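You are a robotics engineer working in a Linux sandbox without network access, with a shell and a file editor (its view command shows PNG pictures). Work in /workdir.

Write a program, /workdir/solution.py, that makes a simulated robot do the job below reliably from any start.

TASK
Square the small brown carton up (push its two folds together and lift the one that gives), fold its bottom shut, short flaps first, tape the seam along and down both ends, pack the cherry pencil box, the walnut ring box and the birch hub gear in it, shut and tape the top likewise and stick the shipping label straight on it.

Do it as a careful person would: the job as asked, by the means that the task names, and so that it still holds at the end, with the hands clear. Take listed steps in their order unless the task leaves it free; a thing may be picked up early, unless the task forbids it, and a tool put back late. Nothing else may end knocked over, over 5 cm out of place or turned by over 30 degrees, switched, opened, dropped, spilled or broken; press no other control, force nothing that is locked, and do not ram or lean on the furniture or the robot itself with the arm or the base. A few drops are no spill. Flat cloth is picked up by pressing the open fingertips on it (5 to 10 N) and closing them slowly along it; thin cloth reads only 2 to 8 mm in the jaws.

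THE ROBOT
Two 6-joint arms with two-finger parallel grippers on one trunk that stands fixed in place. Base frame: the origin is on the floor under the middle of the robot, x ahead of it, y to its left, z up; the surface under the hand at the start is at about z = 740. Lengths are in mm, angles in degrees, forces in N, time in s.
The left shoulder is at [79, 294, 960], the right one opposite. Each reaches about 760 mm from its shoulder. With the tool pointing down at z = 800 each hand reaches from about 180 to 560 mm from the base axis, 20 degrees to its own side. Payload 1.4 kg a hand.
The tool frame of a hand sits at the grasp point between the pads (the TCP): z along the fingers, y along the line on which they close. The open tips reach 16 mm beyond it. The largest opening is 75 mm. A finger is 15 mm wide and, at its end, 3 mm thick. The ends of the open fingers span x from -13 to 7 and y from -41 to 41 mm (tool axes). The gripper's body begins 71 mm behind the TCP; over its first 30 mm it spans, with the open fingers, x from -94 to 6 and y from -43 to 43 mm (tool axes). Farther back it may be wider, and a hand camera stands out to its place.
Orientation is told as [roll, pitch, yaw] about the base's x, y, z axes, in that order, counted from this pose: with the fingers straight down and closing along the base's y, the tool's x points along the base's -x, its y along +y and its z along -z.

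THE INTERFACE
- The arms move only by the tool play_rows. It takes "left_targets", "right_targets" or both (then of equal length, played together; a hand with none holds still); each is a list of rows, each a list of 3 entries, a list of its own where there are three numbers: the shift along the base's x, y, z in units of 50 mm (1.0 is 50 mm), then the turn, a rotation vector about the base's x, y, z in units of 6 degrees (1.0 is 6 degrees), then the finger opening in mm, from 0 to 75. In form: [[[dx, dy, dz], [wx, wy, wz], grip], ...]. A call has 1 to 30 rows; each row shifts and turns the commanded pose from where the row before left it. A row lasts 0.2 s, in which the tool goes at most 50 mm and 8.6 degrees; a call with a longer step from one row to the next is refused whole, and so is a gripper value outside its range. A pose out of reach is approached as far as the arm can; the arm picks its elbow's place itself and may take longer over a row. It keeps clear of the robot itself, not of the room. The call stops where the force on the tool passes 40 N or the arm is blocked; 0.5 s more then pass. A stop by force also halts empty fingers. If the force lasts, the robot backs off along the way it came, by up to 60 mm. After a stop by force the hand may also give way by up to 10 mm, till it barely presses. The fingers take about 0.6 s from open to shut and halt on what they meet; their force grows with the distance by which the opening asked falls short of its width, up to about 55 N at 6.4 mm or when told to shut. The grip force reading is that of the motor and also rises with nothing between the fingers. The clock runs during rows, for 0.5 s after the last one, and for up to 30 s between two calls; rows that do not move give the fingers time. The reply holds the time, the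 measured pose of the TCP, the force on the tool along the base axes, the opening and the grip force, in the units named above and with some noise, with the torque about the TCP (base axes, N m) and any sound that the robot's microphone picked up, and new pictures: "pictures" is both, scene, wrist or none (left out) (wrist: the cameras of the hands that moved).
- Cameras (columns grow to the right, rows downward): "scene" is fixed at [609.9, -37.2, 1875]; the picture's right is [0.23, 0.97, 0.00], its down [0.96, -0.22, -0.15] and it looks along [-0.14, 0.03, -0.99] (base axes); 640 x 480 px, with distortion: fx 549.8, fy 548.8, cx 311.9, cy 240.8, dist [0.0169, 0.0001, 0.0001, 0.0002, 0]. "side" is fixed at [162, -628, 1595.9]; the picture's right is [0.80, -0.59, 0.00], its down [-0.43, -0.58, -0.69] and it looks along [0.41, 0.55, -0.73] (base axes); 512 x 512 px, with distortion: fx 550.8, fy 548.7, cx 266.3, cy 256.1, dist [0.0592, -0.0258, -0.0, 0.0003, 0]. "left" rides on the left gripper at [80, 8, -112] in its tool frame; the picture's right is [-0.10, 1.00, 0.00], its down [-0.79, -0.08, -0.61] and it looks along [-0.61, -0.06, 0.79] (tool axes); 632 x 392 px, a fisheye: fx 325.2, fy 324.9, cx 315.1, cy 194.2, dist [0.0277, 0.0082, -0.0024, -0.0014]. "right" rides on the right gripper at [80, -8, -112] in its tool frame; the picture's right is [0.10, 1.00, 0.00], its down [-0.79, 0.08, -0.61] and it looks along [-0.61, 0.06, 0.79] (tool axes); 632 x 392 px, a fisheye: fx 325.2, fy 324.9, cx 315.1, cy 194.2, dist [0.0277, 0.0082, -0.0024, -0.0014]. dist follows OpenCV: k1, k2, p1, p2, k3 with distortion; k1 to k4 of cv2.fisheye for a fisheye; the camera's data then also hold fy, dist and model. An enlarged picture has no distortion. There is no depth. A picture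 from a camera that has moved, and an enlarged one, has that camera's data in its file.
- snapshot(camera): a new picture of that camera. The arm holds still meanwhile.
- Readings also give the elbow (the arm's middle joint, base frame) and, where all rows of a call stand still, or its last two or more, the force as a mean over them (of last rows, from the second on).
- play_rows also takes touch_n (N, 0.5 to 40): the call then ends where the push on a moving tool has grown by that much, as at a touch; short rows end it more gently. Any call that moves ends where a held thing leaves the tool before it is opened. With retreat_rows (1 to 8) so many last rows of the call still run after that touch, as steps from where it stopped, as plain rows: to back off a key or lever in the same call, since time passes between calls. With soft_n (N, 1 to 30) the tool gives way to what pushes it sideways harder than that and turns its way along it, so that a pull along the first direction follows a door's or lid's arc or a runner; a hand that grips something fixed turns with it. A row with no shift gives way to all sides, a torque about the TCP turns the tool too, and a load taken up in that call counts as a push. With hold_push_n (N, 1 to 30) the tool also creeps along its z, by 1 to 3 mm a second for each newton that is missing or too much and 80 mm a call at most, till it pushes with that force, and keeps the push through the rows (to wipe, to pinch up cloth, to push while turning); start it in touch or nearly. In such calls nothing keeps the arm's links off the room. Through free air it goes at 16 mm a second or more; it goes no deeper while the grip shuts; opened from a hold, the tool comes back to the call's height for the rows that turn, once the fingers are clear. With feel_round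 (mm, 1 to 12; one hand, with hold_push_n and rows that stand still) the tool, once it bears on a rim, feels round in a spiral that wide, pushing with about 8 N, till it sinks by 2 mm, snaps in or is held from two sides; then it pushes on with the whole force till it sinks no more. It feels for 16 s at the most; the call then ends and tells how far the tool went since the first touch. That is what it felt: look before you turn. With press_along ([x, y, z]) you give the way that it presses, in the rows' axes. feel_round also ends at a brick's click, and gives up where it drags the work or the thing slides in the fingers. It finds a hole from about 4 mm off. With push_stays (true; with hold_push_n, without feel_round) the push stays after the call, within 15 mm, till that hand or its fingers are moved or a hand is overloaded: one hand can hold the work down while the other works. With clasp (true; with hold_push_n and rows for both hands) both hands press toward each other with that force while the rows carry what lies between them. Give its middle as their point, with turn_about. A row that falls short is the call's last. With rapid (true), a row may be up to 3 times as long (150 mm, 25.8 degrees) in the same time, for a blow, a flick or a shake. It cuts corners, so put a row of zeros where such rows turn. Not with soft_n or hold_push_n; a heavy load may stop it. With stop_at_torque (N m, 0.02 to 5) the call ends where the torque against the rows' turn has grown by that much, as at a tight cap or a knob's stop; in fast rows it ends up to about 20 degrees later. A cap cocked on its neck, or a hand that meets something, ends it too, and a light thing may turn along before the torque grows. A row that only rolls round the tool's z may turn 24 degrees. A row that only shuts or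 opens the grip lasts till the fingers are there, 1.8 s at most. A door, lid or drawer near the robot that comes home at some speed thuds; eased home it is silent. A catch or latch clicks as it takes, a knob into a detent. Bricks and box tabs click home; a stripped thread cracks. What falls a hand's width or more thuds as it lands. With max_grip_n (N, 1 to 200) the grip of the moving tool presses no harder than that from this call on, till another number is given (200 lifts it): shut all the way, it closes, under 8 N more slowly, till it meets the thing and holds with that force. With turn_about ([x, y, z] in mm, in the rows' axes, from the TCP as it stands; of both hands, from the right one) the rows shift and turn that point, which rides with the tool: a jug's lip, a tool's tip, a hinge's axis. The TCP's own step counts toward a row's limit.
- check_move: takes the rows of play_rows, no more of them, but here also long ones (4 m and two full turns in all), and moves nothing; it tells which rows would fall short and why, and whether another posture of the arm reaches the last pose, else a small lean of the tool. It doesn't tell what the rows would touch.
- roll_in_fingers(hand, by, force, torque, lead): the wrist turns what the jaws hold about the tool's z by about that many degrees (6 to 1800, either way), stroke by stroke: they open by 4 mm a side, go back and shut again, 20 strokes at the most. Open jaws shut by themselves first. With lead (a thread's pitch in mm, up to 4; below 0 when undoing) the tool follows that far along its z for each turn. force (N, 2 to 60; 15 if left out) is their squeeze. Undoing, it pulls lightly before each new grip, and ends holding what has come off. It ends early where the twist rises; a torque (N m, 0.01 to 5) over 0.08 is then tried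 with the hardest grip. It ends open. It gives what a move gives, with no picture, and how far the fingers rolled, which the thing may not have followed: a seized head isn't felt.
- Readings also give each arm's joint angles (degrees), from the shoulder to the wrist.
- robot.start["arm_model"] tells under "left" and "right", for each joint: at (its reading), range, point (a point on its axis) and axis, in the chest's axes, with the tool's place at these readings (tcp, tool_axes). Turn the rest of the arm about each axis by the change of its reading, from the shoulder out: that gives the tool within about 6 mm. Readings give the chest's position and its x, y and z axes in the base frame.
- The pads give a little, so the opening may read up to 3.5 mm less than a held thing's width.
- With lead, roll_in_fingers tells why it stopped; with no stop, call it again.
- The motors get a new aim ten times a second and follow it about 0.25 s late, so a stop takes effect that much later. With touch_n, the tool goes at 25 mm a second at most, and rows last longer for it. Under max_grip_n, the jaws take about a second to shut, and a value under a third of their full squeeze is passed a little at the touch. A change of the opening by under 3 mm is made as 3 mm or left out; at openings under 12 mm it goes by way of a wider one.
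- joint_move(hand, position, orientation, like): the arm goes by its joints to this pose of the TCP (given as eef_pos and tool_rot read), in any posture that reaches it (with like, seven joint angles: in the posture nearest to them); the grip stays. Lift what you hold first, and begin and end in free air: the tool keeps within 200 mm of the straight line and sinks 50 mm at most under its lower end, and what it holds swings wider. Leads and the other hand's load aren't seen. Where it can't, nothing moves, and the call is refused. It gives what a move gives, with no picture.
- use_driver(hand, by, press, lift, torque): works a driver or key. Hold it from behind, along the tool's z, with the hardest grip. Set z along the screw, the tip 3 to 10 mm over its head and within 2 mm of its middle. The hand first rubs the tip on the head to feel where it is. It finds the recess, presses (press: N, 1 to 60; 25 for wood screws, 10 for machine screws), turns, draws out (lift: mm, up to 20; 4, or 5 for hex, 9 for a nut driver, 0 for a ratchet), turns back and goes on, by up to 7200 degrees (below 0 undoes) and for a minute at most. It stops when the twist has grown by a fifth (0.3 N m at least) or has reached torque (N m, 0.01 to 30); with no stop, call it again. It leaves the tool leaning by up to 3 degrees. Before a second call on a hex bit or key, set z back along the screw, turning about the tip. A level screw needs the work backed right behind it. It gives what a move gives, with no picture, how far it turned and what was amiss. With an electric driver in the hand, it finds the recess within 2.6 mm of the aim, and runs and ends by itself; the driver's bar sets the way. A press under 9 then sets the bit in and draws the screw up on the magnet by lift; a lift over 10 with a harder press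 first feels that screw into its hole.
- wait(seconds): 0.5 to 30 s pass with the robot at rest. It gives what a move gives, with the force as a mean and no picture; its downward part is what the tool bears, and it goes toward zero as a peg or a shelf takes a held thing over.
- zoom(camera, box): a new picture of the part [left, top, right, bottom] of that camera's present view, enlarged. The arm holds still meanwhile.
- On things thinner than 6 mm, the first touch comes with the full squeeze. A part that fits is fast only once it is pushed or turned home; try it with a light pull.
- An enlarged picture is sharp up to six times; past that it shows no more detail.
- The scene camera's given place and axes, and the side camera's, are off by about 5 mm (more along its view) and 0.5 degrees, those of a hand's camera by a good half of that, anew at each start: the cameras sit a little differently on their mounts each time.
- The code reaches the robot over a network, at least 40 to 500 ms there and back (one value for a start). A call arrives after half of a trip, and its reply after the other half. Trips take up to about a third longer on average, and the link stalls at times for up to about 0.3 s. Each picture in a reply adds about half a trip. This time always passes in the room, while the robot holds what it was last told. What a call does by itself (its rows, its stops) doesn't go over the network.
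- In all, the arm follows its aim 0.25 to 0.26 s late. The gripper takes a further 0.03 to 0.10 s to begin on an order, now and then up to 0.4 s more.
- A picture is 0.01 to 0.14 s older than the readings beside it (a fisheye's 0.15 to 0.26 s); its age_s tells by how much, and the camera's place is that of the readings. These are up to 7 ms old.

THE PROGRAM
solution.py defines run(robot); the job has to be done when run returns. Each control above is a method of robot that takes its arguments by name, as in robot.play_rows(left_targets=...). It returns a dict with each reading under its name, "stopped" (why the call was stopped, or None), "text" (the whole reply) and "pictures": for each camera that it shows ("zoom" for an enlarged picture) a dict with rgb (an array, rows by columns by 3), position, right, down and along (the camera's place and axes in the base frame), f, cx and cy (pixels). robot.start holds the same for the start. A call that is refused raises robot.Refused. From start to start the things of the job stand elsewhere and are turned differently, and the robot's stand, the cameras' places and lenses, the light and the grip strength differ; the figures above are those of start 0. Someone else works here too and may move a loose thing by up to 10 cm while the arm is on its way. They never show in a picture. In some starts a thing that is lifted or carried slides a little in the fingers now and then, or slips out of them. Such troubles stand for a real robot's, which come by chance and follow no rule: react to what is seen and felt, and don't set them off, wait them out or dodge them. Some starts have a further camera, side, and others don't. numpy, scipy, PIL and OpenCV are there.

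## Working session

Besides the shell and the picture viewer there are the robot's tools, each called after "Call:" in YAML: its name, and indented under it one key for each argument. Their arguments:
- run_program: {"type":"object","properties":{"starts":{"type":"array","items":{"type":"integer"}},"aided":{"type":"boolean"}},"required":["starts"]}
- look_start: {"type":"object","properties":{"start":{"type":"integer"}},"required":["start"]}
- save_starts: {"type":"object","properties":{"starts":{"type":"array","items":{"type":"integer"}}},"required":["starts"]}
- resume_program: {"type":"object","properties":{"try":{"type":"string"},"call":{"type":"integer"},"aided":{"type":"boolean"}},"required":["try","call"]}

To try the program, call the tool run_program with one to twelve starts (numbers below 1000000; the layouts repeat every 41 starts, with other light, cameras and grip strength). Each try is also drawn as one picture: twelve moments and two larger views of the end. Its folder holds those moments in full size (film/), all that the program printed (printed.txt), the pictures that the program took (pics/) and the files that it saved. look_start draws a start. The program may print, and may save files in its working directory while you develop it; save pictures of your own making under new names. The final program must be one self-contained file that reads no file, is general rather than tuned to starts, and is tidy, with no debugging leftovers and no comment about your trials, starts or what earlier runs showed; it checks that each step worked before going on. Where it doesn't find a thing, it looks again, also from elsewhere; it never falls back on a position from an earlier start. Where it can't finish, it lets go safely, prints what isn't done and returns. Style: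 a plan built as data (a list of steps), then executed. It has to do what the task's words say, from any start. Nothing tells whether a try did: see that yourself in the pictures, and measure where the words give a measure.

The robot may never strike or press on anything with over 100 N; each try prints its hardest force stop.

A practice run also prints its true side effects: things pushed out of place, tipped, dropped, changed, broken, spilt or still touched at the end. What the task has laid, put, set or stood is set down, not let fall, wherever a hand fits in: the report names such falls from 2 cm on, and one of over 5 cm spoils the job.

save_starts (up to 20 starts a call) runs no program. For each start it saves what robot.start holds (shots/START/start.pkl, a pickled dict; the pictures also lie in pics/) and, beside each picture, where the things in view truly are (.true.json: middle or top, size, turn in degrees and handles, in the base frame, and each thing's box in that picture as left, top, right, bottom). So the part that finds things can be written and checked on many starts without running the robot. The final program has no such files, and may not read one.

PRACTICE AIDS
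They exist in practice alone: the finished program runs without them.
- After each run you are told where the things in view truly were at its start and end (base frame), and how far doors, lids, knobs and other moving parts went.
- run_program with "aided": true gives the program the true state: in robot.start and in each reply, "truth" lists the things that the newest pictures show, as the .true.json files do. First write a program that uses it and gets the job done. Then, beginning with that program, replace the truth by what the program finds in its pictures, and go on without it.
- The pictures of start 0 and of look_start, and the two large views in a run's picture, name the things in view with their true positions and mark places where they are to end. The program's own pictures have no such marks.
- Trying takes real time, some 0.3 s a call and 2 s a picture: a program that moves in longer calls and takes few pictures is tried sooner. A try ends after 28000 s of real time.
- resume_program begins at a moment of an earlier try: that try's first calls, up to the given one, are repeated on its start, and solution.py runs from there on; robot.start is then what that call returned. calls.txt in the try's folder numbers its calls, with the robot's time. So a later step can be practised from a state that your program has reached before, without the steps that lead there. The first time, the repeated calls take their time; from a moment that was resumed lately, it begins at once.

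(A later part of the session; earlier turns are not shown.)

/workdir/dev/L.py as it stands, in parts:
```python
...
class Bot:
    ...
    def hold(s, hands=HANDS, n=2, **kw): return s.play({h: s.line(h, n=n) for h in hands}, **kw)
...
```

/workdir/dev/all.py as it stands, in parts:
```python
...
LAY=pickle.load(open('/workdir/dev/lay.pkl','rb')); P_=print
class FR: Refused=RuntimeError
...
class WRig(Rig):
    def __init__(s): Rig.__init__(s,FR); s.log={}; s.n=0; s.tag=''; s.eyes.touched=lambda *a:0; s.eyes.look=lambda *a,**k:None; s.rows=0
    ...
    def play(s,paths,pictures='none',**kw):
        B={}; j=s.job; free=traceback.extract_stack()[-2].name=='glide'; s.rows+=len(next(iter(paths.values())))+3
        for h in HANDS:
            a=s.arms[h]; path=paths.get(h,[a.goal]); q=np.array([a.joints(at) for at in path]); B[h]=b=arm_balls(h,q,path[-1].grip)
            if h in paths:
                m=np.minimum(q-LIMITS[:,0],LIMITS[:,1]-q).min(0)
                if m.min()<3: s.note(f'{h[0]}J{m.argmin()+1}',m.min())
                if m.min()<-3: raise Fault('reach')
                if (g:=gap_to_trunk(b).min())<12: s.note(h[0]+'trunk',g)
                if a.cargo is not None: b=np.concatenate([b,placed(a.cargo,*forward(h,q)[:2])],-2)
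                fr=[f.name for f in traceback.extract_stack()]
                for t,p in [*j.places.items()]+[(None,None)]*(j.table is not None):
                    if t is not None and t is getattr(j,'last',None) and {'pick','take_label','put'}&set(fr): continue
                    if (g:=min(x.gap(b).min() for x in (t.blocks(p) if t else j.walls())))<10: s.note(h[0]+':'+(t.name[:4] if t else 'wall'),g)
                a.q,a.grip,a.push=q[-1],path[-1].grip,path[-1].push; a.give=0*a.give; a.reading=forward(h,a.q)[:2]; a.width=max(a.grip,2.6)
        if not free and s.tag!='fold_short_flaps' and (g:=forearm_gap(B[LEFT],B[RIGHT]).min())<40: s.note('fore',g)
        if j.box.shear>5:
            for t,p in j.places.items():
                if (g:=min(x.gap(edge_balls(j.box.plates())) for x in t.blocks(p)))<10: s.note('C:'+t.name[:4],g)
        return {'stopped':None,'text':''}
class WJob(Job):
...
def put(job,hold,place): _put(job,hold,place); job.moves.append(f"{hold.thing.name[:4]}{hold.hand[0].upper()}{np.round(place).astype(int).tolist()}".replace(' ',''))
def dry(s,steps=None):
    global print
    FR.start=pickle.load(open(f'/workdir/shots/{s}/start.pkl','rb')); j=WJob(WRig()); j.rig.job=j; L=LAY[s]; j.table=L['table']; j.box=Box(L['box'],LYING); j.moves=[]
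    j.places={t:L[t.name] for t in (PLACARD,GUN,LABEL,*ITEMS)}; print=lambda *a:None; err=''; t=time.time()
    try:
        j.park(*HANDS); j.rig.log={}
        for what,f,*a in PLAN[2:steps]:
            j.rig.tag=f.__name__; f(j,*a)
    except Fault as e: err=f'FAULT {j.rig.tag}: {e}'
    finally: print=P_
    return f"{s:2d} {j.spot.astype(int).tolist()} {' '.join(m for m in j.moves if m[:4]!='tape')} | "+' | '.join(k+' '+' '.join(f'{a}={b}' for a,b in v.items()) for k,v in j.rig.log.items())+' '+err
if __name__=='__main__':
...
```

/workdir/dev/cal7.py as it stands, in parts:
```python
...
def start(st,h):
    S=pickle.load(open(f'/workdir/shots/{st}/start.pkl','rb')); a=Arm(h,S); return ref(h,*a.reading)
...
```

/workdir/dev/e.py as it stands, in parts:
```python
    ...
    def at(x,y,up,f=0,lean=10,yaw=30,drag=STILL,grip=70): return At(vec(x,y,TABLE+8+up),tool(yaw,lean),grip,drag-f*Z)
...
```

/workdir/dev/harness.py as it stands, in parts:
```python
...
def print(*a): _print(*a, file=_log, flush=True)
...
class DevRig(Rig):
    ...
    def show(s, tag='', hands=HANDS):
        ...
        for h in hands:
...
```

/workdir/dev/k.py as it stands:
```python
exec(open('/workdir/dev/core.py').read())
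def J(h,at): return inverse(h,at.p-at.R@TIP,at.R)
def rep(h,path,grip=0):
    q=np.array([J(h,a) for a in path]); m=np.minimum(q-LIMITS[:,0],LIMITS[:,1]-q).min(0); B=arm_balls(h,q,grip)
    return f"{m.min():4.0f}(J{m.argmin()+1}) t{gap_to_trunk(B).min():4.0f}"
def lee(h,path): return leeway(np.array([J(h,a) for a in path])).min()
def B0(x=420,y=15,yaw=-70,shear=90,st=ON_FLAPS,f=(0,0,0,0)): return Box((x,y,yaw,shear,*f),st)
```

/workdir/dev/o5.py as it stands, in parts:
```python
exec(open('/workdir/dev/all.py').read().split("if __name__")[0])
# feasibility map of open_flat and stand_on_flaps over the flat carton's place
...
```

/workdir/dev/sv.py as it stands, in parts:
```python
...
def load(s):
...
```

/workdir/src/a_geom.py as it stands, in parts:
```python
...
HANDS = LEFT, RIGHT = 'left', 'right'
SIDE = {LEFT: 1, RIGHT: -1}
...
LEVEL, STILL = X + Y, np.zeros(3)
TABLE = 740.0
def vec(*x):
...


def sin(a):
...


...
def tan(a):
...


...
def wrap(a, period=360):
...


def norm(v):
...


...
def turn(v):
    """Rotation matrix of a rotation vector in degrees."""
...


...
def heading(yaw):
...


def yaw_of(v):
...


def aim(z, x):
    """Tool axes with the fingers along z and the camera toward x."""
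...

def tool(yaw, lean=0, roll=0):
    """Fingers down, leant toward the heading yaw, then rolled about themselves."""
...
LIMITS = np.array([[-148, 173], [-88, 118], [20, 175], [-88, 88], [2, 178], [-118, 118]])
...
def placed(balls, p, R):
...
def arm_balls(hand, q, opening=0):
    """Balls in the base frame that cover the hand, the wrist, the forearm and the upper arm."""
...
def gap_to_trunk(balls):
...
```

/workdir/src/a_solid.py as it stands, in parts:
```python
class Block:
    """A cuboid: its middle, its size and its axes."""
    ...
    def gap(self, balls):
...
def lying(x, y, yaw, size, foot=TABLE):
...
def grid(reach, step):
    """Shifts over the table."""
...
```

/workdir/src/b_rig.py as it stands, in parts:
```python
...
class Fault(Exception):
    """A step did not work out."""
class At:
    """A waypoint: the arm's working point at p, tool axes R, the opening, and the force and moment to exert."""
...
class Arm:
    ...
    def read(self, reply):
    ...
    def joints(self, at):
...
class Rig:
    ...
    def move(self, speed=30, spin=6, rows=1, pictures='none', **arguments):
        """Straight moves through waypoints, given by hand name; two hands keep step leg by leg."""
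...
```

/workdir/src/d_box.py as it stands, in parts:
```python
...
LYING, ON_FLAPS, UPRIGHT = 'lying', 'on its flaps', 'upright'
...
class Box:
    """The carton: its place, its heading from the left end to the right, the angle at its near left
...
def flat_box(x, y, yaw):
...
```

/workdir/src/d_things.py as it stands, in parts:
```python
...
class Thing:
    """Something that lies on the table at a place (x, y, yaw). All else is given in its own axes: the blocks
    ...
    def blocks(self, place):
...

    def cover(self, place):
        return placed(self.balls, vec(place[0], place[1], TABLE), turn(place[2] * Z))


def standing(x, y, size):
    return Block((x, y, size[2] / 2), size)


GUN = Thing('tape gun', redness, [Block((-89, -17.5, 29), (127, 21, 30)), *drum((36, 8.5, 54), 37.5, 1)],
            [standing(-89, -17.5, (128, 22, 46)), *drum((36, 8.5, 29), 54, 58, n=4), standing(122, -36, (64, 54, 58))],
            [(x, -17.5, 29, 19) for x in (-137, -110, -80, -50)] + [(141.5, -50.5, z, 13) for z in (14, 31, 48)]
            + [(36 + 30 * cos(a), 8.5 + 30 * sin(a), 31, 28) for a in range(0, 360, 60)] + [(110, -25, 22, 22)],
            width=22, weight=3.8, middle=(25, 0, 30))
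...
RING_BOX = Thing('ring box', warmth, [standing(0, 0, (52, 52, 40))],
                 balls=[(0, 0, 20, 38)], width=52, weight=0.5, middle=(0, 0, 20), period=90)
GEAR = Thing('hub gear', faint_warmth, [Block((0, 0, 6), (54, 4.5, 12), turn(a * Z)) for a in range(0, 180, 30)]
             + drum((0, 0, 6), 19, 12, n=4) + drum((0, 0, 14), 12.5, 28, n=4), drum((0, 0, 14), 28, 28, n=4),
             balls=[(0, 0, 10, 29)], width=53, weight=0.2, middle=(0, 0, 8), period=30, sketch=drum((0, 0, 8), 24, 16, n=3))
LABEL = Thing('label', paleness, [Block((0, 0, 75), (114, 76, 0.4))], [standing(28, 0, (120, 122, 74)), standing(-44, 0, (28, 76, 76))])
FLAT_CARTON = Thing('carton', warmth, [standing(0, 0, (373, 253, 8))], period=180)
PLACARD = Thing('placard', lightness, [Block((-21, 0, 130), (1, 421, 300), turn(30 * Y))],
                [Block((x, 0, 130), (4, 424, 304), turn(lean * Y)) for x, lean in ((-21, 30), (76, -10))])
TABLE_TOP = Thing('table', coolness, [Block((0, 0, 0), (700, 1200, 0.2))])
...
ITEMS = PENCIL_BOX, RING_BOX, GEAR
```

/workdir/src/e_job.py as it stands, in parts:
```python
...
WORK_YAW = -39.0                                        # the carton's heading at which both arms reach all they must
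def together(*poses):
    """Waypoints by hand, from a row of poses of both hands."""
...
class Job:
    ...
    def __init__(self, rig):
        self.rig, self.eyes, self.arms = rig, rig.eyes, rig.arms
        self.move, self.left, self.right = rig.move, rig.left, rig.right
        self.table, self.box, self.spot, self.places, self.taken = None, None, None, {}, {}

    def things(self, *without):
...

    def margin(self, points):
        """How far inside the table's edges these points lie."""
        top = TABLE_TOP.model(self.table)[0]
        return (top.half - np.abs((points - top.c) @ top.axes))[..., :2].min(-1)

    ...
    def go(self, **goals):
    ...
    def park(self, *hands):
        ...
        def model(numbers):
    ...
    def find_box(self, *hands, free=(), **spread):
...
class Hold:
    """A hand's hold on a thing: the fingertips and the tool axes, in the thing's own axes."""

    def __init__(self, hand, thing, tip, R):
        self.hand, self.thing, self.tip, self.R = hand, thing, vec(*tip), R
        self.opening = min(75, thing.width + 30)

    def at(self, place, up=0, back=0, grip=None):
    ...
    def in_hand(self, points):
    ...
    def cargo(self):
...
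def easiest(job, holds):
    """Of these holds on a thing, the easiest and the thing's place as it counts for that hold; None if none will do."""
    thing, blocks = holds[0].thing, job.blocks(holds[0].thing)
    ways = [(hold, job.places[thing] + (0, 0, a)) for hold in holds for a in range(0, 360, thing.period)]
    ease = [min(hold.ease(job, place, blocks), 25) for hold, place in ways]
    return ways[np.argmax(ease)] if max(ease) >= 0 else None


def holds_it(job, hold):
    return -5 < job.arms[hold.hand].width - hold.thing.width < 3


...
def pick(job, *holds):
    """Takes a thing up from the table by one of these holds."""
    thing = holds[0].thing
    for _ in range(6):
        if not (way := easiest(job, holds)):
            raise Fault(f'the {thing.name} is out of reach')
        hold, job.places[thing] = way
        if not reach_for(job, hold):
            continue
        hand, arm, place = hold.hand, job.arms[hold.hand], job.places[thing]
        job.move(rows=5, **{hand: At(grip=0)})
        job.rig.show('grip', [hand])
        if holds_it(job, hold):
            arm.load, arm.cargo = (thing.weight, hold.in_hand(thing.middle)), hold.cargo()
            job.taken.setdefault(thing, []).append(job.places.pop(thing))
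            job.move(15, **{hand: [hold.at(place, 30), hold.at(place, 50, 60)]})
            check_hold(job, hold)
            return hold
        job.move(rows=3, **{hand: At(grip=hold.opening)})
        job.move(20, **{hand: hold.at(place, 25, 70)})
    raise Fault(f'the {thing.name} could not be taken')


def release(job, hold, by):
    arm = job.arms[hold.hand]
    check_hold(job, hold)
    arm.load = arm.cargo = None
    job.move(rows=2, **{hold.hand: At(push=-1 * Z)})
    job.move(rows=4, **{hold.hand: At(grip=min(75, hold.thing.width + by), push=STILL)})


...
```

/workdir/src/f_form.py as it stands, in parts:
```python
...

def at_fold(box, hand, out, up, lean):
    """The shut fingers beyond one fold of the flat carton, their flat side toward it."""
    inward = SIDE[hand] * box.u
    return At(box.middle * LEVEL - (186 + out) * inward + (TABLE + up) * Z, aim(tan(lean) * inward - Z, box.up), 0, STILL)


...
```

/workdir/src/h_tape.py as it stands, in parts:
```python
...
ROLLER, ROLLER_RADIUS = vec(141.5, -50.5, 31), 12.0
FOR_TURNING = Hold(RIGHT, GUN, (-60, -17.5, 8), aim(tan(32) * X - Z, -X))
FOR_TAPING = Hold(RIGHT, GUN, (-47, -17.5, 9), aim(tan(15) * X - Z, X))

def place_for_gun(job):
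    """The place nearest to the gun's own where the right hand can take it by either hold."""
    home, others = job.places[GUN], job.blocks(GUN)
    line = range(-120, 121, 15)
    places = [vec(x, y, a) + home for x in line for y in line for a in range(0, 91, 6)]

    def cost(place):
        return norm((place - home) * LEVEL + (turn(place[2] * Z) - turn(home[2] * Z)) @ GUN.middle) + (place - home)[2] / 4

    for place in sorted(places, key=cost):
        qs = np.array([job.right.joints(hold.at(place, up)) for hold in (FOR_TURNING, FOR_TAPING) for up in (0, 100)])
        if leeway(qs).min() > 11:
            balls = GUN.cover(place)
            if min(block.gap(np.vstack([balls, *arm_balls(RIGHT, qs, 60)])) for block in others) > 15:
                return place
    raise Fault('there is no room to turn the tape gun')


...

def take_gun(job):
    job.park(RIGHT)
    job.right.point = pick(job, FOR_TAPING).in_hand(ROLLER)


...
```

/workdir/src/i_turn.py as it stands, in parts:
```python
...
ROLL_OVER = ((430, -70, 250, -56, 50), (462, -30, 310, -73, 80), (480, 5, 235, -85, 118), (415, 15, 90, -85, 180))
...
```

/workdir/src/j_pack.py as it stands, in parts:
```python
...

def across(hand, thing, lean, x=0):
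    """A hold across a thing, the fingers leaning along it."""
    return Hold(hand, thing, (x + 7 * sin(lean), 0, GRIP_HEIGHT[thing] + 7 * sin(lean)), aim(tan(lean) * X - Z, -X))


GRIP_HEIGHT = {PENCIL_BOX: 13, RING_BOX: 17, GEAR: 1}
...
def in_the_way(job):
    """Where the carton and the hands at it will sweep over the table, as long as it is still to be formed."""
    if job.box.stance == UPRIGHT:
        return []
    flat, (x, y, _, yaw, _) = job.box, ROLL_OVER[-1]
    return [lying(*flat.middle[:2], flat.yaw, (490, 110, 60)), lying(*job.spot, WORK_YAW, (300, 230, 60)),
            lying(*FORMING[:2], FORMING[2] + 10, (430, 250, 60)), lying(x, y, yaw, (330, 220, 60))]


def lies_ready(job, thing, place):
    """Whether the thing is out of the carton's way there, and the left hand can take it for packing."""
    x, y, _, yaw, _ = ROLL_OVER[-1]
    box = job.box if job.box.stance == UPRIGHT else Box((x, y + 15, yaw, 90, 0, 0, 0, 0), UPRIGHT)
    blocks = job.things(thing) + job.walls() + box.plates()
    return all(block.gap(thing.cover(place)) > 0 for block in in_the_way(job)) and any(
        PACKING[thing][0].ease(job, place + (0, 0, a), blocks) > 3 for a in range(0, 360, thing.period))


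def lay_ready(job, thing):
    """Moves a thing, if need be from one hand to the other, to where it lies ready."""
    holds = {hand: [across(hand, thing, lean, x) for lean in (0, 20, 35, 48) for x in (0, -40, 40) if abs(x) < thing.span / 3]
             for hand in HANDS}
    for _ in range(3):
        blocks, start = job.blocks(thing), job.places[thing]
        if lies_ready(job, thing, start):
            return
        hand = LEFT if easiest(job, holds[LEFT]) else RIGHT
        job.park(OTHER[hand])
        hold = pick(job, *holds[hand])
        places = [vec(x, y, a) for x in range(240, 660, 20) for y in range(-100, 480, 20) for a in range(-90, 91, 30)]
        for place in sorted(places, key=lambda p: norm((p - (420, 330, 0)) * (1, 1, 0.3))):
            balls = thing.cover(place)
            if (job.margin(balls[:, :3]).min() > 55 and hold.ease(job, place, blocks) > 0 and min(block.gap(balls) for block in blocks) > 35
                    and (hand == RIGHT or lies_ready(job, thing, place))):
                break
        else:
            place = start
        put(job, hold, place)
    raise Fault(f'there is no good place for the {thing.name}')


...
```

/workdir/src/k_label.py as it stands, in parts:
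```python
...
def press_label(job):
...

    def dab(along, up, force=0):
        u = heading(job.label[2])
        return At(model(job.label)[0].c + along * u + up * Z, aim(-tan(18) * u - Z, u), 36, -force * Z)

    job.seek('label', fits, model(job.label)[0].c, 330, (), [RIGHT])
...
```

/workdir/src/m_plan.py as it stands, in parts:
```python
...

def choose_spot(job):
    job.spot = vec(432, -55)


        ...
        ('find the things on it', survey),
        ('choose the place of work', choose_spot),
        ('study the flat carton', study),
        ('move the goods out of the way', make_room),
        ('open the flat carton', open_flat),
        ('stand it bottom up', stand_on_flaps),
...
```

View /workdir/dev/m0.png

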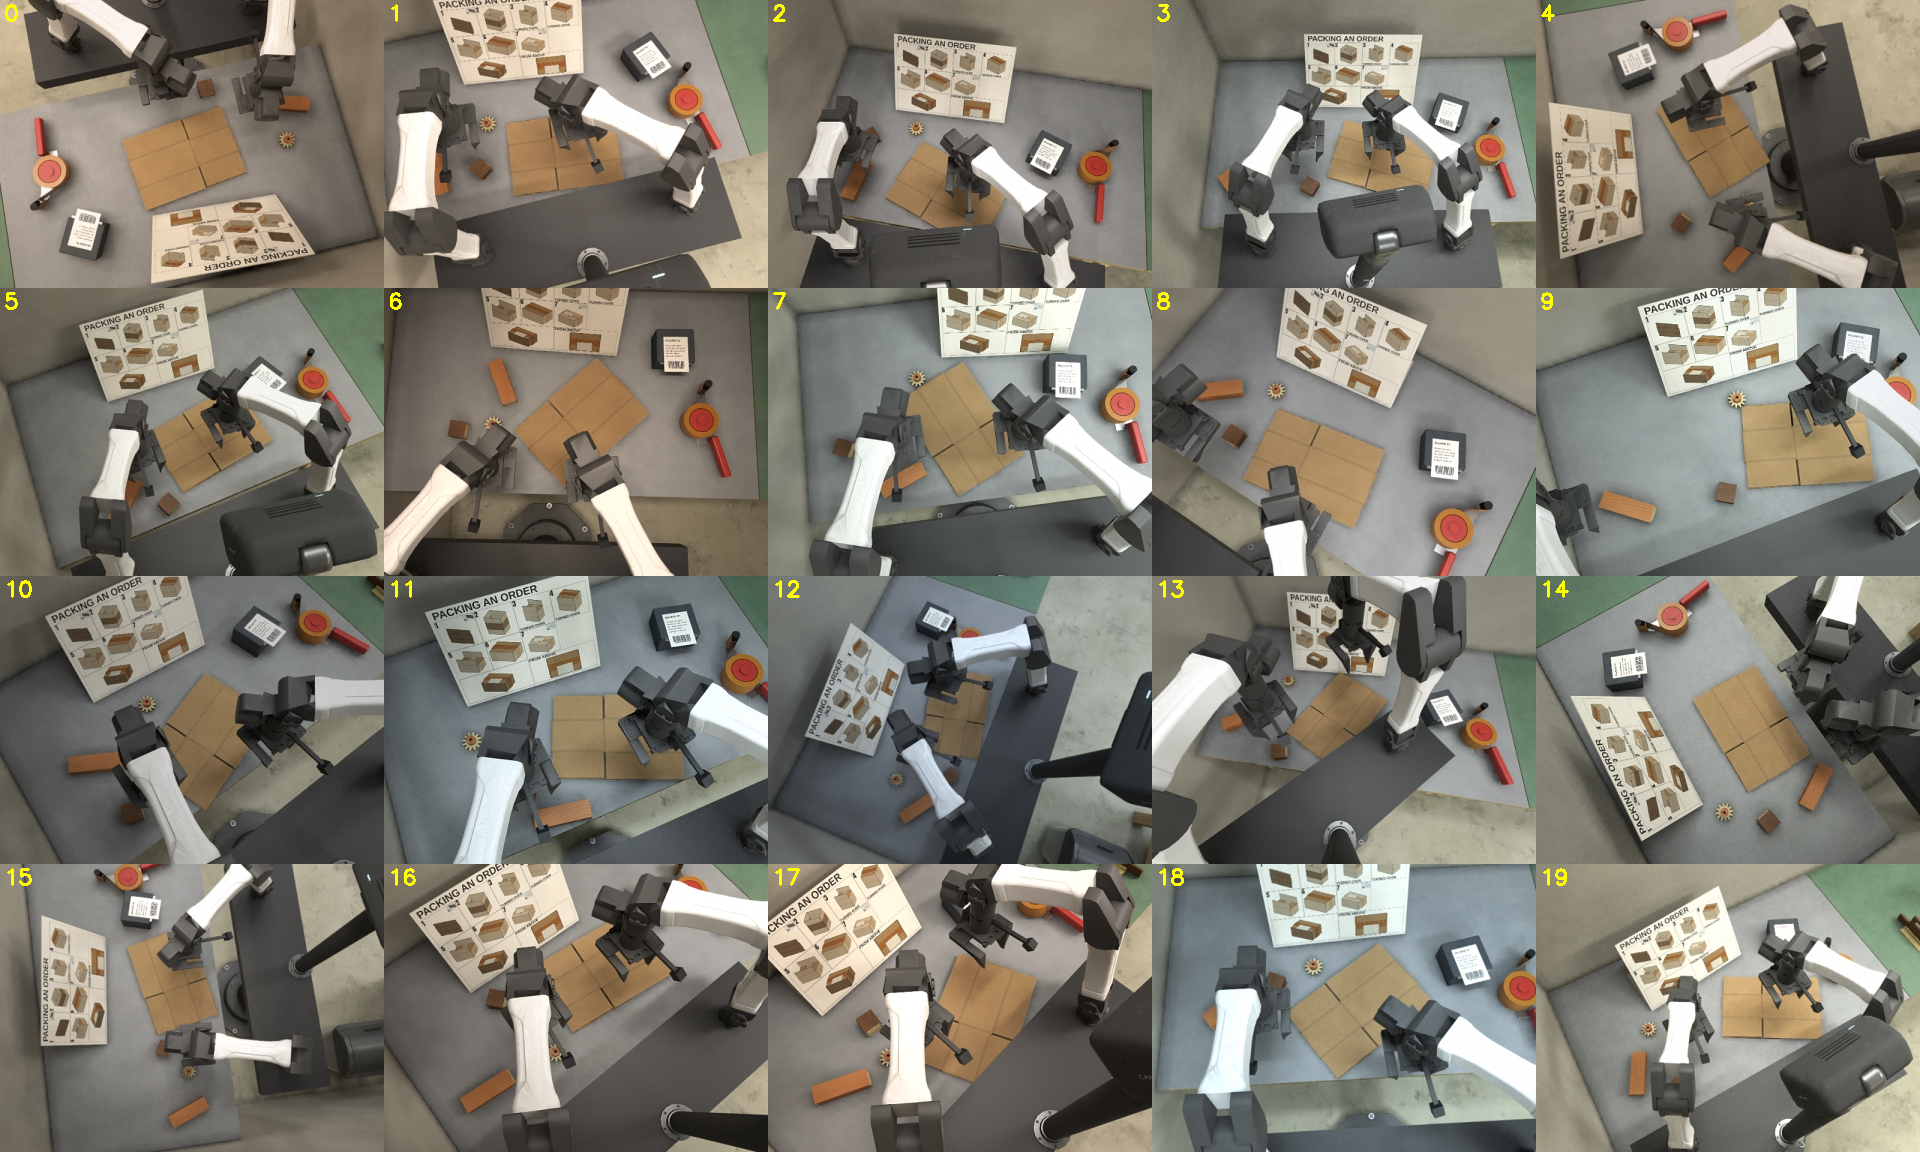

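```bash
cd /workdir; cp -r src src_bak2; python3 - <<'E'
import re
def sub(f,a,b,n=1):
    s=open('src/'+f).read(); assert a in s,(f,a); open('src/'+f,'w').write(s.replace(a,b) if n==0 else s.replace(a,b,n))
sub('d_things.py',"FLAT_CARTON = Thing('carton', warmth, [standing(0, 0, (373, 253, 8))], period=180)",
"""FLAT_CARTON = Thing('carton', warmth, [standing(0, 0, (373, 253, 8))], period=180,
                    balls=[(182.5 * x / 6, 122.5 * y / 4, 4, 4) for x in range(-6, 7) for y in range(-4, 5) if abs(x) == 6 or abs(y) == 4])""")
sub('d_things.py',"""    def cover(self, place):
        return placed(self.balls, vec(place[0], place[1], TABLE), turn(place[2] * Z))
""","""    def cover(self, place):
        return laid(self.balls, place)


def laid(balls, places):
    places = np.asarray(places, float)
    return placed(balls, places * LEVEL + TABLE * Z, turn(places[..., 2:] * Z))
""")
sub('e_job.py',"self.table, self.box, self.spot, self.places, self.taken = None, None, None, {}, {}",
"self.table = self.box = self.opening_place = self.spot = self.label = None\n        self.places, self.taken = {}, {}")
sub('e_job.py',"    def margin(self, points):",'''    def room(self, balls, places):
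        """How far these balls, laid at each of the places, are from the things that must stay where they are."""
        return np.min([block.gap(laid(balls, places)) for block in self.things(*ITEMS)], 0)

    def margin(self, points):''')
sub('f_form.py','''def at_fold(box''','''def on_flat(hand, place, point, up=0, force=0):
    """The shut fingertips on a point of the flat carton, leaning as far as the arm's reach asks."""
    p = vec(*place[:2], TABLE + 7 + up) + turn(place[2] * Z) @ point
    way = p - vec(60, 300 * SIDE[hand], p[2])
    return At(p, tool(yaw_of(way), np.interp(norm(way), (250, 400, 680), (-10, 12, 48))), 0, -force * Z)


def next_stroke(job):
    """Places that bring the flat carton nearer to its goal, past the things around it; none once it is there."""
    now = job.box.numbers[:3]
    off = (job.opening_place - now) * (1, 1, 0) + wrap(job.opening_place[2] - now[2]) * Z
    room = job.room(FLAT_CARTON.balls, now)
    if (np.abs(off) < (10, 18, 5)).all():
        return []
    steps = np.array([off * LEVEL + aside + a * np.clip(off[2], -42, 42) * Z for aside in grid(90, 15) for a in np.linspace(0, 1, 7)])
    parts = np.linspace(0, 1, 7)
    least = np.min([job.room(FLAT_CARTON.balls, now + t * steps) for t in parts[1:]], 0)
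    cost = norm((off - steps) * (1, 1, 4)) + 20 * np.maximum(min(room, job.room(FLAT_CARTON.balls, now + off), 15) - 2 - least, 0)
    return [now + t * steps[cost.argmin()] for t in parts]


def slide_flat(job):
    """Slides the flat carton under the fingertips of both hands to where it can be opened."""
    def pressing(place, *how):
        line = heading(-90 - (places[0][2] + places[-1][2]) / 2)
        return {hand: on_flat(hand, place, -SIDE[hand] * 100 * line, *how) for hand in HANDS}

    for _ in range(8):
        if not (places := next_stroke(job)):
            return
        job.go(**pressing(places[0], 70))
        job.move(15, **together(pressing(places[0], 15), pressing(places[0])))
        job.move(rows=4, **pressing(places[0], 0, 7)); job.rig.show('pressed')
        job.move(10, **together(*(pressing(place, 0, 7) for place in places[1:]))); job.rig.show('slid')
        job.move(rows=3, **pressing(places[-1]))
        job.move(15, **pressing(places[-1], 70))
        job.box = flat_box(*places[-1])
        job.park(*HANDS)
        job.find_box(*HANDS, free=HANDS)
    raise Fault('the flat carton does not follow the fingers')


def at_fold(box''')
sub('j_pack.py','''    flat, (x, y, _, yaw, _) = job.box, ROLL_OVER[-1]
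    return [lying(*flat.middle[:2], flat.yaw, (490, 110, 60)), lying(*job.spot, WORK_YAW, (300, 230, 60)),
''','''    x, y, _, yaw, _ = ROLL_OVER[-1]
    return [*(lying(*place, (390, 270, 60)) for place in np.linspace(job.box.numbers[:3], job.opening_place, 6)[1:]),
            lying(*job.opening_place, (490, 110, 60)), lying(*job.spot, WORK_YAW, (300, 230, 60)),
''')
sub('m_plan.py','''def choose_spot(job):
    job.spot = vec(432, -55)
''','''def choose_places(job):
    """Within what the arms can reach, where to open the carton and where to shut it, clear of the things that stay."""
    def roomiest(balls, liked, xs, ys, dislike):
        places = np.array([(x, y, liked[2]) for x in xs for y in ys], float)
        return places[np.argmax(np.minimum(job.room(np.array(balls), places), 35) - norm((places - liked) * dislike))]

    fingers = [(x, y, z, r) for x in (-205, 205) for y, z, r in ((0, 15, 15), (20, 55, 25), (50, 110, 45))]
    job.opening_place = roomiest([*FLAT_CARTON.balls, *fingers], (435, job.box['y'], -90), range(410, 451, 5), range(-100, 41, 10), (0.3, 0.05, 0))
    corners = [(x, y, z, 3) for x in (-113, 113) for y in (-78, -40, 0, 40, 78) for z in (3, 70)]
    gun = [(147, y, 54, 14) for y in (-20, 20)] + [(206, 0, 160, 60)]
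    job.spot = roomiest(corners + gun, (432, -55, WORK_YAW), range(402, 443, 5), range(-75, -34, 5), (0.4, 0.4, 0))[:2]
''')
sub('m_plan.py',"('choose the place of work', choose_spot)","('choose the places of work', choose_places)")
sub('m_plan.py',"        ('open the flat carton', open_flat),","        ('slide the flat carton into reach', slide_flat),\n        ('open the flat carton', open_flat),")
sub('k_label.py','''    def dab(along, up, force=0):
        u = heading(job.label[2])
        return At(model(job.label)[0].c + along * u + up * Z, aim(-tan(18) * u - Z, u), 36, -force * Z)
''','''    def dab(along, up, force=0):
        u = heading(wrap(job.label[2], 180))
        return At(model(job.label)[0].c + along * u + up * Z, aim(tan(25) * np.cross(Z, u) - Z, -np.cross(Z, u)), 14, -force * Z)
''')
s=open('dev/all.py').read()
s=s.replace("""f"{s:2d} {j.spot.astype(int).tolist()}""","""f"{s:2d} {j.opening_place.astype(int).tolist()[:2]}{j.spot.astype(int).tolist()}""")
open('dev/all.py','w').write(s)
E
cat dev/core.py | head -20; time python3 dev/all.py 2>&1 | cut -c1-330
```

```text
import glob as _g, pickle, sys
for _f in sorted(_g.glob('/workdir/src/[a-z]_*.py')): exec(compile(open(_f).read(),_f,'exec'))
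np.set_printoptions(precision=1,suppress=True,linewidth=220)
def draw(view,blocks,others=(),scale=1,col=(0,255,0),im=None):
    if im is None: im=cv2.resize(view.rgb[:,:,::-1].astype(np.uint8),None,fx=scale,fy=scale,interpolation=cv2.INTER_CUBIC)
    for p in outline(view,blocks)[2]: cv2.circle(im,tuple(int(round(((v+.5)*scale-.5)*8)) for v in p),8,col,-1,cv2.LINE_AA,3)
    return im
def montage(ims,cols,fn='/workdir/dev/t.png'):
    h=max(i.shape[0] for i in ims); w=max(i.shape[1] for i in ims); M=np.zeros((h*((len(ims)+cols-1)//cols),w*cols,3),np.uint8)
    for k,i in enumerate(ims): M[k//cols*h:k//cols*h+i.shape[0],k%cols*w:k%cols*w+i.shape[1]]=i
    cv2.imwrite(fn,M)
 0 [435, -20][432, -55] ringL[280,360,0] | stick_label r:labe=-5 
 1 [410, 0][402, -60] hubL[420,320,0] | slide_flat fore=-20 | stand_on_flaps ltrunk=9 | turn_over ltrunk=11 | stick_label r:labe=-6 
 2 [425, 40][437, -35] hubL[520,280,0] | slide_flat fore=35 | open_flat r:labe=-10 | turn_over r:labe=4 | stick_label r:labe=-5 
 3 [435, -20][432, -55] pencL[420,320,0] ringL[420,420,0] hubL[520,420,0] | stick_label r:labe=-5 
 4 [435, -100][432, -55] pencL[420,320,0] ringL[560,380,0] hubL[420,420,0] | make_room l:wall=6 | stick_label r:labe=-7 
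 5 [430, -40][432, -55] pencL[420,320,0] hubL[540,400,0] ringL[280,380,0] | make_room l:wall=8 | pack l:wall=8 | stick_label r:labe=-5 
 6 [435, -100][432, -55] hubL[420,340,0] pencL[460,440,0] | make_room l:wall=5 | pack l:wall=7 | stick_label r:labe=-5 
 7 [435, 40][432, -55] pencL[340,320,0] hubL[480,320,0] | turn_over r:labe=5 | stick_label r:labe=-5 
 8 [435, 20][432, -55] ringL[420,320,0] | stick_label r:labe=-7 
 9 [435, -100][432, -55] ringL[460,300,0] hubL[480,400,0] | stick_label r:labe=-5 
10 [435, 20][432, -55]  | stick_label r:labe=-5 
11 [435, -100][432, -55] ringL[420,320,0] pencL[320,320,-90] | stick_label r:labe=-5 
12 [420, -100][422, -55] hubL[440,320,0] ringL[420,420,0] |  FAULT turn_gun: the tape gun is out of reach
13 [430, -50][432, -55]  | make_room lJ4=-6 FAULT make_room: reach
14 [435, -100][432, -55] pencL[420,320,0] hubL[560,320,0] | make_room l:ring=7 | stick_label r:labe=-5 
15 [440, 30][432, -55] ringL[500,360,0] | turn_gun r:labe=-13 | turn_over r:labe=4 | return_gun r:labe=-13 | stick_label r:labe=-4 
16 [435, -70][432, -55] ringL[440,320,0] hubL[440,420,0] | turn_gun r:labe=1 | return_gun r:labe=1 | stick_label r:labe=-5 
17 [435, -60][432, -55] pencL[420,320,0] hubL[420,420,0] ringL[520,420,0] | stick_label r:labe=-5 
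18 [435, 40][432, -55]  | turn_gun r:labe=5 | return_gun r:labe=5 | stick_label r:labe=-5 
19 [430, -90][432, -55] ringL[460,400,0] | stick_label r:labe=-5 
20 [435, -40][432, -55] hubL[460,420,0] | make_room l:penc=8 | slide_flat fore=34 | stick_label r:labe=-5 
21 [435, -100][432, -55] pencL[420,320,0] ringL[420,420,0] hubL[480,220,0] | return_gun rtrunk=10 | stick_label r:labe=-7 
22 [435, -20][432, -55] ringL[400,280,0] | stick_label r:labe=-5 
23 [410, 0][402, -60] ringL[460,300,0] hubL[520,400,0] | slide_flat fore=32 | stand_on_flaps ltrunk=9 | turn_over ltrunk=11 | stick_label r:labe=-7 
24 [435, 0][432, -55] pencL[400,340,60] hubL[320,380,-30] | slide_flat fore=18 | pack l:penc=8 | stick_label r:labe=-5 
25 [445, 0][427, -55] hubL[360,360,0] | slide_flat fore=-4 FAULT slide_flat: the flat carton does not follow the fingers
26 [435, 20][432, -55] hubL[340,280,0] ringL[460,440,0] | turn_over r:labe=6 | stick_label r:labe=-5 
27 [435, -70][432, -55] ringL[420,400,0] hubL[520,380,0] | make_room l:ring=7 l:penc=8 | stick_label r:labe=-5 
28 [430, -100][422, -55] pencL[420,320,0] ringL[280,260,0] hubL[480,220,0] | stick_label r:labe=-6 
29 [430, 40][417, -35] ringL[420,340,0] pencL[520,320,-90] | slide_flat fore=25 | open_flat r:labe=5 | turn_over r:labe=4 | stick_label r:labe=-4 
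30 [435, -60][432, -55] hubL[480,380,0] ringL[520,280,0] | stick_label r:labe=-5 
31 [435, 20][432, -55] hubL[420,320,0] | slide_flat fore=30 | turn_over r:labe=5 | stick_label r:labe=-5 
32 [430, -10][432, -55] hubL[420,300,0] | slide_flat fore=18 | stick_label r:labe=-5 
33 [410, 40][402, -55]  |  FAULT make_room: the ring box is out of reach
34 [435, -10][432, -55] hubL[380,300,0] |  FAULT turn_gun: the tape gun is out of reach
35 [435, -100][432, -55] pencL[380,320,-60] |  FAULT make_room: the hub gear is out of reach
36 [435, -100][432, -55] pencL[420,340,-30] ringL[480,420,0] | stick_label r:labe=-7 
37 [435, -100][432, -55]  | stick_label r:labe=-7 
38 [435, -100][432, -55] pencL[420,320,0] ringL[280,260,0] hubL[480,220,0] | stick_label r:labe=-5 
39 [435, -100][432, -55]  |  FAULT make_room: the pencil box is out of reach
real	2m7.139s
user	4m3.409s
sys	0m1.180s
```

```bash
cd /workdir; python3 - <<'E'
def sub(f,a,b,n=1):
    s=open('src/'+f).read(); assert a in s,(f,a); open('src/'+f,'w').write(s.replace(a,b) if n==0 else s.replace(a,b,n))
sub('f_form.py',"""        return {hand: on_flat(hand, place, -SIDE[hand] * 100 * line, *how) for hand in HANDS}""",
"""        return {hand: on_flat(hand, place, -SIDE[hand] * line / np.abs(line / (145, 98, 1)).max(), *how) for hand in HANDS}""")
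sub('d_things.py',"for x, lean in ((-21, 30), (76, -10))])","for x, lean in ((-21, 30), (76, -10))] + [Block((3, 0, -40), (198, 424, 100))])")
E
cat > dev/o6.py <<'E'
exec(open('/workdir/dev/all.py').read().split("if __name__")[0])
def mk(s):
    FR.start=pickle.load(open(f'/workdir/shots/{s}/start.pkl','rb')); j=WJob(WRig()); j.rig.job=j; L=LAY[s]; j.table=L['table']; j.box=Box(L['box'],LYING); j.moves=[]
    j.places={t:L[t.name] for t in (PLACARD,GUN,LABEL,*ITEMS)}; return j
def why(j,hold,place):
    poses=[hold.at(place,*o) for o in ((0,0),(25,70))]; q=np.array([j.arms[hold.hand].joints(at) for at in poses]); m=np.minimum(q-LIMITS[:,0],LIMITS[:,1]-q).min(0)
    b=arm_balls(hold.hand,q,hold.opening)
    return f"J{m.argmin()+1}={m.min():.0f} trunk={gap_to_trunk(b).min():.0f} tab={(b[:,4:,2]-b[:,4:,3]).min()-TABLE:.0f} "+' '.join(f"{t.name[:4]}={g:.0f}" for t,p in j.places.items() if t is not hold.thing and (g:=min(x.gap(b).min() for x in t.blocks(p)))<15)
if __name__=='__main__':
  for s in (12,34,15,16,18,21,25,13):
    j=mk(s); print(s,j.places[GUN],j.places[LABEL])
    for x,lean in ((-60,32),(-60,20),(-60,10),(-80,32),(-60,45)): print('   ',x,lean,why(j,Hold(RIGHT, GUN, (x, -17.5, 8), aim(tan(lean) * X - Z, -X)),j.places[GUN]))
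  j=mk(33)
  for hand in HANDS:
    for lean in (0,20,35,48): print(hand,lean,[why(j,across(hand,RING_BOX,lean),j.places[RING_BOX]+a*Z) for a in (0,90,180,270)])
  j=mk(35)
  for lean in (42,48,50): print(lean,[why(j,across(RIGHT,GEAR,lean),j.places[GEAR]*LEVEL+a*Z) for a in (0,10,20,30,40)])
E
python3 dev/o6.py
```

```text
12 [ 344.2 -449.1   -2. ] [ 537. -467.   -4.]
    -60 32 J3=22 trunk=8 tab=36 
    -60 20 J3=32 trunk=9 tab=39 
    -60 10 J3=41 trunk=15 tab=40 
    -80 32 J3=19 trunk=8 tab=36 
    -60 45 J3=13 trunk=7 tab=22 
34 [ 382.2 -404.3   10. ] [ 593. -303.    4.]
    -60 32 J3=27 trunk=13 tab=36 
    -60 20 J3=37 trunk=24 tab=39 
    -60 10 J3=46 trunk=42 tab=40 
    -80 32 J3=25 trunk=10 tab=36 
    -60 45 J3=19 trunk=11 tab=22 
15 [ 514.9 -455.    14. ] [ 485. -312.  -16.]
    -60 32 J4=64 trunk=67 tab=36 
    -60 20 J4=48 trunk=69 tab=39 
    -60 10 J4=34 trunk=72 tab=40 
    -80 32 J3=61 trunk=66 tab=36 
    -60 45 J3=51 trunk=66 tab=22 
16 [ 371.6 -548.     5. ] [ 451. -416.    7.]
    -60 32 J3=51 trunk=64 tab=36 
    -60 20 J4=49 trunk=65 tab=39 
    -60 10 J4=41 trunk=67 tab=40 
    -80 32 J3=49 trunk=64 tab=36 
    -60 45 J3=45 trunk=64 tab=22 
18 [ 518.1 -397.6    5. ] [ 596. -261.   12.]
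    -60 32 J3=51 trunk=64 tab=36 
    -60 20 J4=56 trunk=67 tab=39 
    -60 10 J4=40 trunk=70 tab=40 
    -80 32 J3=47 trunk=63 tab=36 
    -60 45 J3=34 trunk=62 tab=22 
21 [ 416.8 -449.5  -14. ] [ 653. -371.   18.]
    -60 32 J3=29 trunk=27 tab=36 
    -60 20 J3=43 trunk=44 tab=39 
    -60 10 J4=48 trunk=64 tab=40 
    -80 32 J3=26 trunk=8 tab=36 
    -60 45 J3=13 trunk=-13 tab=22 
25 [ 329.2 -326.6    6. ] [ 578. -269.  -26.]
    -60 32 J3=5 trunk=-45 tab=36 
    -60 20 J3=17 trunk=-24 tab=39 
    -60 10 J3=27 trunk=-3 tab=40 
    -80 32 J3=2 trunk=-45 tab=36 
    -60 45 J3=-6 trunk=-28 tab=22 
13 [-122.3 -614.5  -28. ] [  51. -570.  -20.]
    -60 32 J6=-0 trunk=73 tab=36 
    -60 20 J6=9 trunk=71 tab=39 
    -60 10 J6=16 trunk=69 tab=40 
    -80 32 J6=-3 trunk=74 tab=36 
    -60 45 J6=-12 trunk=76 tab=22 
left 0 ['J6=-50 trunk=-28 tab=48 ', 'J3=17 trunk=-20 tab=48 ', 'J3=23 trunk=-11 tab=48 ', 'J3=14 trunk=-15 tab=48 ']
left 20 ['J6=-56 trunk=-6 tab=51 ', 'J3=14 trunk=-16 tab=51 ', 'J3=5 trunk=-62 tab=51 ', 'J6=2 trunk=-18 tab=51 ']
left 35 ['J6=-58 trunk=17 tab=48 ', 'J6=-5 trunk=-13 tab=48 ', 'J3=-9 trunk=-61 tab=48 ', 'J6=-18 trunk=-20 tab=48 ']
left 48 ['J6=-59 trunk=38 tab=28 ', 'J6=-24 trunk=-11 tab=28 ', 'J2=-20 trunk=-103 tab=28 ', 'J6=-32 trunk=-21 tab=28 ']
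right 0 ['J3=-29 trunk=12 tab=111 ', 'J6=-53 trunk=-21 tab=53 ', 'J3=-34 trunk=13 tab=130 ', 'J3=-49 trunk=40 tab=181 ']
right 20 ['J4=-38 trunk=14 tab=134 ', 'J4=-77 trunk=50 tab=192 ', 'J3=-28 trunk=10 tab=112 ', 'J3=5 trunk=-18 tab=51 ']
right 35 ['J4=-53 trunk=22 tab=160 ', 'J3=-98 trunk=67 tab=192 ', 'J3=-28 trunk=-9 tab=107 ', 'J3=52 trunk=-20 tab=48 ']
right 48 ['J4=-71 trunk=57 tab=175 ', 'J3=-128 trunk=-17 tab=185 ', 'J3=-30 trunk=-48 tab=94 ', 'J2=67 trunk=-21 tab=28 ']
42 ['J3=-17 trunk=80 tab=74 ', 'J3=-14 trunk=79 tab=62 ', 'J3=-13 trunk=79 tab=57 ', 'J3=-13 trunk=79 tab=59 ', 'J3=-15 trunk=79 tab=68 ']
48 ['J3=-9 trunk=78 tab=23 ', 'J3=2 trunk=77 tab=12 ', 'J3=9 trunk=77 tab=12 ', 'J3=7 trunk=77 tab=12 ', 'J3=-7 trunk=78 tab=17 ']
50 ['J3=-6 trunk=78 tab=7 ', 'J3=14 trunk=77 tab=7 ', 'J3=18 trunk=77 tab=7 ', 'J3=16 trunk=77 tab=7 ', 'J3=7 trunk=77 tab=7 ']
```

```bash
cd /workdir; python3 - <<'E'
def sub(f,a,b,n=1):
    s=open('src/'+f).read(); assert a in s,(f,a); open('src/'+f,'w').write(s.replace(a,b) if n==0 else s.replace(a,b,n))
sub('e_job.py','''    def __init__(self, hand, thing, tip, R):
        self.hand, self.thing, self.tip, self.R = hand, thing, vec(*tip), R
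        self.opening = min(75, thing.width + 30)
''','''    def __init__(self, hand, thing, tip, R, width=None, worth=25):
        self.hand, self.thing, self.tip, self.R, self.worth = hand, thing, vec(*tip), R, worth
        self.width = width or thing.width
        self.opening = min(75, self.width + 30)
''')
sub('e_job.py',"ease = [min(hold.ease(job, place, blocks), 25) for hold, place in ways]","ease = [min(hold.ease(job, place, blocks), hold.worth) for hold, place in ways]")
sub('e_job.py',"return -5 < job.arms[hold.hand].width - hold.thing.width < 3","return -5 < job.arms[hold.hand].width - hold.width < 4")
sub('e_job.py',"min(75, hold.thing.width + by)","min(75, hold.width + by)")
sub('e_job.py',"            arm.load, arm.cargo = (thing.weight, hold.in_hand(thing.middle)), hold.cargo()\n","            job.held, arm.load, arm.cargo = hold, (thing.weight, hold.in_hand(thing.middle)), hold.cargo()\n")
sub('e_job.py',"    arm.load = arm.cargo = None\n","    job.held = arm.load = arm.cargo = None\n")
sub('e_job.py',"self.table = self.box = self.opening_place = self.spot = self.label = None","self.table = self.box = self.opening_place = self.spot = self.label = self.held = None")
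sub('j_pack.py','''def across(hand, thing, lean, x=0):
    """A hold across a thing, the fingers leaning along it."""
    return Hold(hand, thing, (x + 7 * sin(lean), 0, GRIP_HEIGHT[thing] + 7 * sin(lean)), aim(tan(lean) * X - Z, -X))
''','''def across(hand, thing, lean, x=0, tilt=0):
    """A hold across a thing, the fingers leaning along it, and tilted if need be."""
    return Hold(hand, thing, (x + 7 * sin(lean), 0, GRIP_HEIGHT[thing] + 7 * sin(lean) + 24 * abs(sin(tilt))),
                turn(tilt * X) @ aim(tan(lean) * X - Z, -X), worth=25 - 1.2 * abs(tilt))


def all_holds(hand, thing):
    holds = [across(hand, thing, lean, x, tilt) for lean in (0, 20, 35, 48) for x in (0, -40, 40) if abs(x) < thing.span / 3
             for tilt in ((0,) if thing is GEAR else (0, -19, 19))]
    by_hub = [Hold(hand, GEAR, (4, 0, 20), turn(a * Z) @ tool(0, lean), 25, 3) for a in (0, 15) for lean in (-15, 53)]
    return holds + by_hub * (thing is GEAR)
''')
sub('j_pack.py','''    holds = {hand: [across(hand, thing, lean, x) for lean in (0, 20, 35, 48) for x in (0, -40, 40) if abs(x) < thing.span / 3]
             for hand in HANDS}
''','''    holds = {hand: all_holds(hand, thing) for hand in HANDS}
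''')
sub('h_tape.py',"FOR_TURNING = Hold(RIGHT, GUN, (-60, -17.5, 8), aim(tan(32) * X - Z, -X))",
"FOR_TURNING = [Hold(RIGHT, GUN, (x, -17.5, 8), tool(0, lean), worth=worth) for x, lean, worth in\n               ((-60, 32, 25), (-55, 16, 15), (-48, 0, 8), (-45, -12, 4))]")
s=open('src/h_tape.py').read(); a=s.index('def place_for_gun'); b=s.index('def take_gun')
s=s[:a]+'''def place_for_gun(job, hold):
    """The place nearest to the gun's own where the right hand can leave it by this hold and take it for taping."""
    home, others = job.taken[GUN][0], job.blocks(GUN)
    places = [shift + a * Z + home for shift in grid(165, 15) for a in range(0, 91, 6)]

    def cost(place):
        return norm((place - home) * LEVEL + (turn(place[2] * Z) - turn(home[2] * Z)) @ GUN.middle) + (place - home)[2] / 4

    for place in sorted(places, key=cost):
        if min(h.ease(job, place, []) for h in (FOR_TAPING, hold)) > 3:
            balls = GUN.cover(place)
            if (min(block.gap(balls) for block in others) > 15 and job.margin(balls[:, :3]).min() > 10
                    and min(h.ease(job, place, others) for h in (FOR_TAPING, hold)) > 3):
                return place
    raise Fault('there is no room to turn the tape gun')


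def turn_gun(job):
    """Turns the gun on the table, since the wrist cannot roll far enough to take it for taping as it lies."""
    if FOR_TAPING.ease(job, job.places[GUN], job.blocks(GUN)) < 3:
        hold = pick(job, *FOR_TURNING)
        put(job, hold, place_for_gun(job, hold))
        job.park(RIGHT)


def return_gun(job):
    home = job.taken[GUN][0]
    if norm(job.places[GUN] - home) > 20:
        ease = [min(hold.ease(job, home, job.blocks(GUN)), 0) for hold in FOR_TURNING]
        put(job, pick(job, *(hold for hold, e in zip(FOR_TURNING, ease) if e > max(ease) - 4)), home)
        job.park(RIGHT)


'''+s[b:]
open('src/h_tape.py','w').write(s)
s=open('dev/all.py').read()
s=s.replace("if t is not None and t is getattr(j,'last',None) and {'pick','take_label','put'}&set(fr): continue","if t is not None and (t is getattr(j,'last',None) and {'pick','put'}&set(fr) or t is LABEL and 'take_label' in fr): continue")
s=s.replace("for m in j.moves if m[:4]!='tape')","for k,m in enumerate(j.moves) if m[:4]!='tape' or all(x[:4]!='tape' for x in j.moves[:k]))")
open('dev/all.py','w').write(s)
E
time python3 dev/all.py 1 12 13 15 23 25 33 34 35 39 2>&1 | cut -c1-330
```

```text
 1 [410, 0][402, -60] hubL[420,320,0] tapeR[340,-459,26] | stand_on_flaps ltrunk=9 | turn_over ltrunk=11 
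12 [420, -100][422, -55] hubL[440,320,0] ringL[420,420,0] tapeR[359,-464,52] | turn_gun r:labe=-9 | return_gun r:labe=-9 | stick_label r:tape=-3 
13 [430, -50][432, -55]  | make_room lJ4=-23 FAULT make_room: reach
15 [440, 30][432, -55] ringL[500,360,0] tapeR[485,-485,38] | turn_gun r:labe=-13 | turn_over r:labe=4 | return_gun r:labe=-13 
23 [410, 0][402, -60] ringL[460,300,0] hubL[520,400,0] tapeR[429,-462,32] | stand_on_flaps ltrunk=9 | turn_over ltrunk=11 
25 [410, -10][402, -55] hubL[360,360,0] tapeR[329,-342,42] | stand_on_flaps C:plac=6 ltrunk=9 | crease_short_flap C:plac=9 | turn_gun C:plac=9 | fold_short_flaps C:plac=9 | fold_long_flaps C:plac=9 | hold_long_flaps C:plac=9 | take_gun C:plac=9 | tape_right_end C:plac=9 | tape_left_end C:plac=9 | lay_gun_down C:plac=9 | turn_ove
33 [410, 40][402, -55] ringR[240,220,0] ringL[420,340,0] pencL[520,320,-90] tapeR[307,-523,10] | make_room l:wall=6 | stand_on_flaps C:penc=8 ltrunk=9 | turn_gun r:labe=-11 | turn_over ltrunk=11 | return_gun r:labe=-11 | stick_label r:tape=8 
34 [435, -10][432, -55] hubL[380,300,0] tapeR[382,-419,34] | return_gun rtrunk=9 
35 [435, -100][432, -55] pencL[380,320,-60] |  FAULT make_room: the hub gear is out of reach
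39 [435, -100][432, -55] pencL[420,320,0] ringL[420,420,0] hubL[480,220,0] tapeR[517,-599,28] |  FAULT stick_label: the label is out of reach
real	0m36.651s
user	1m6.563s
sys	0m0.519s
```

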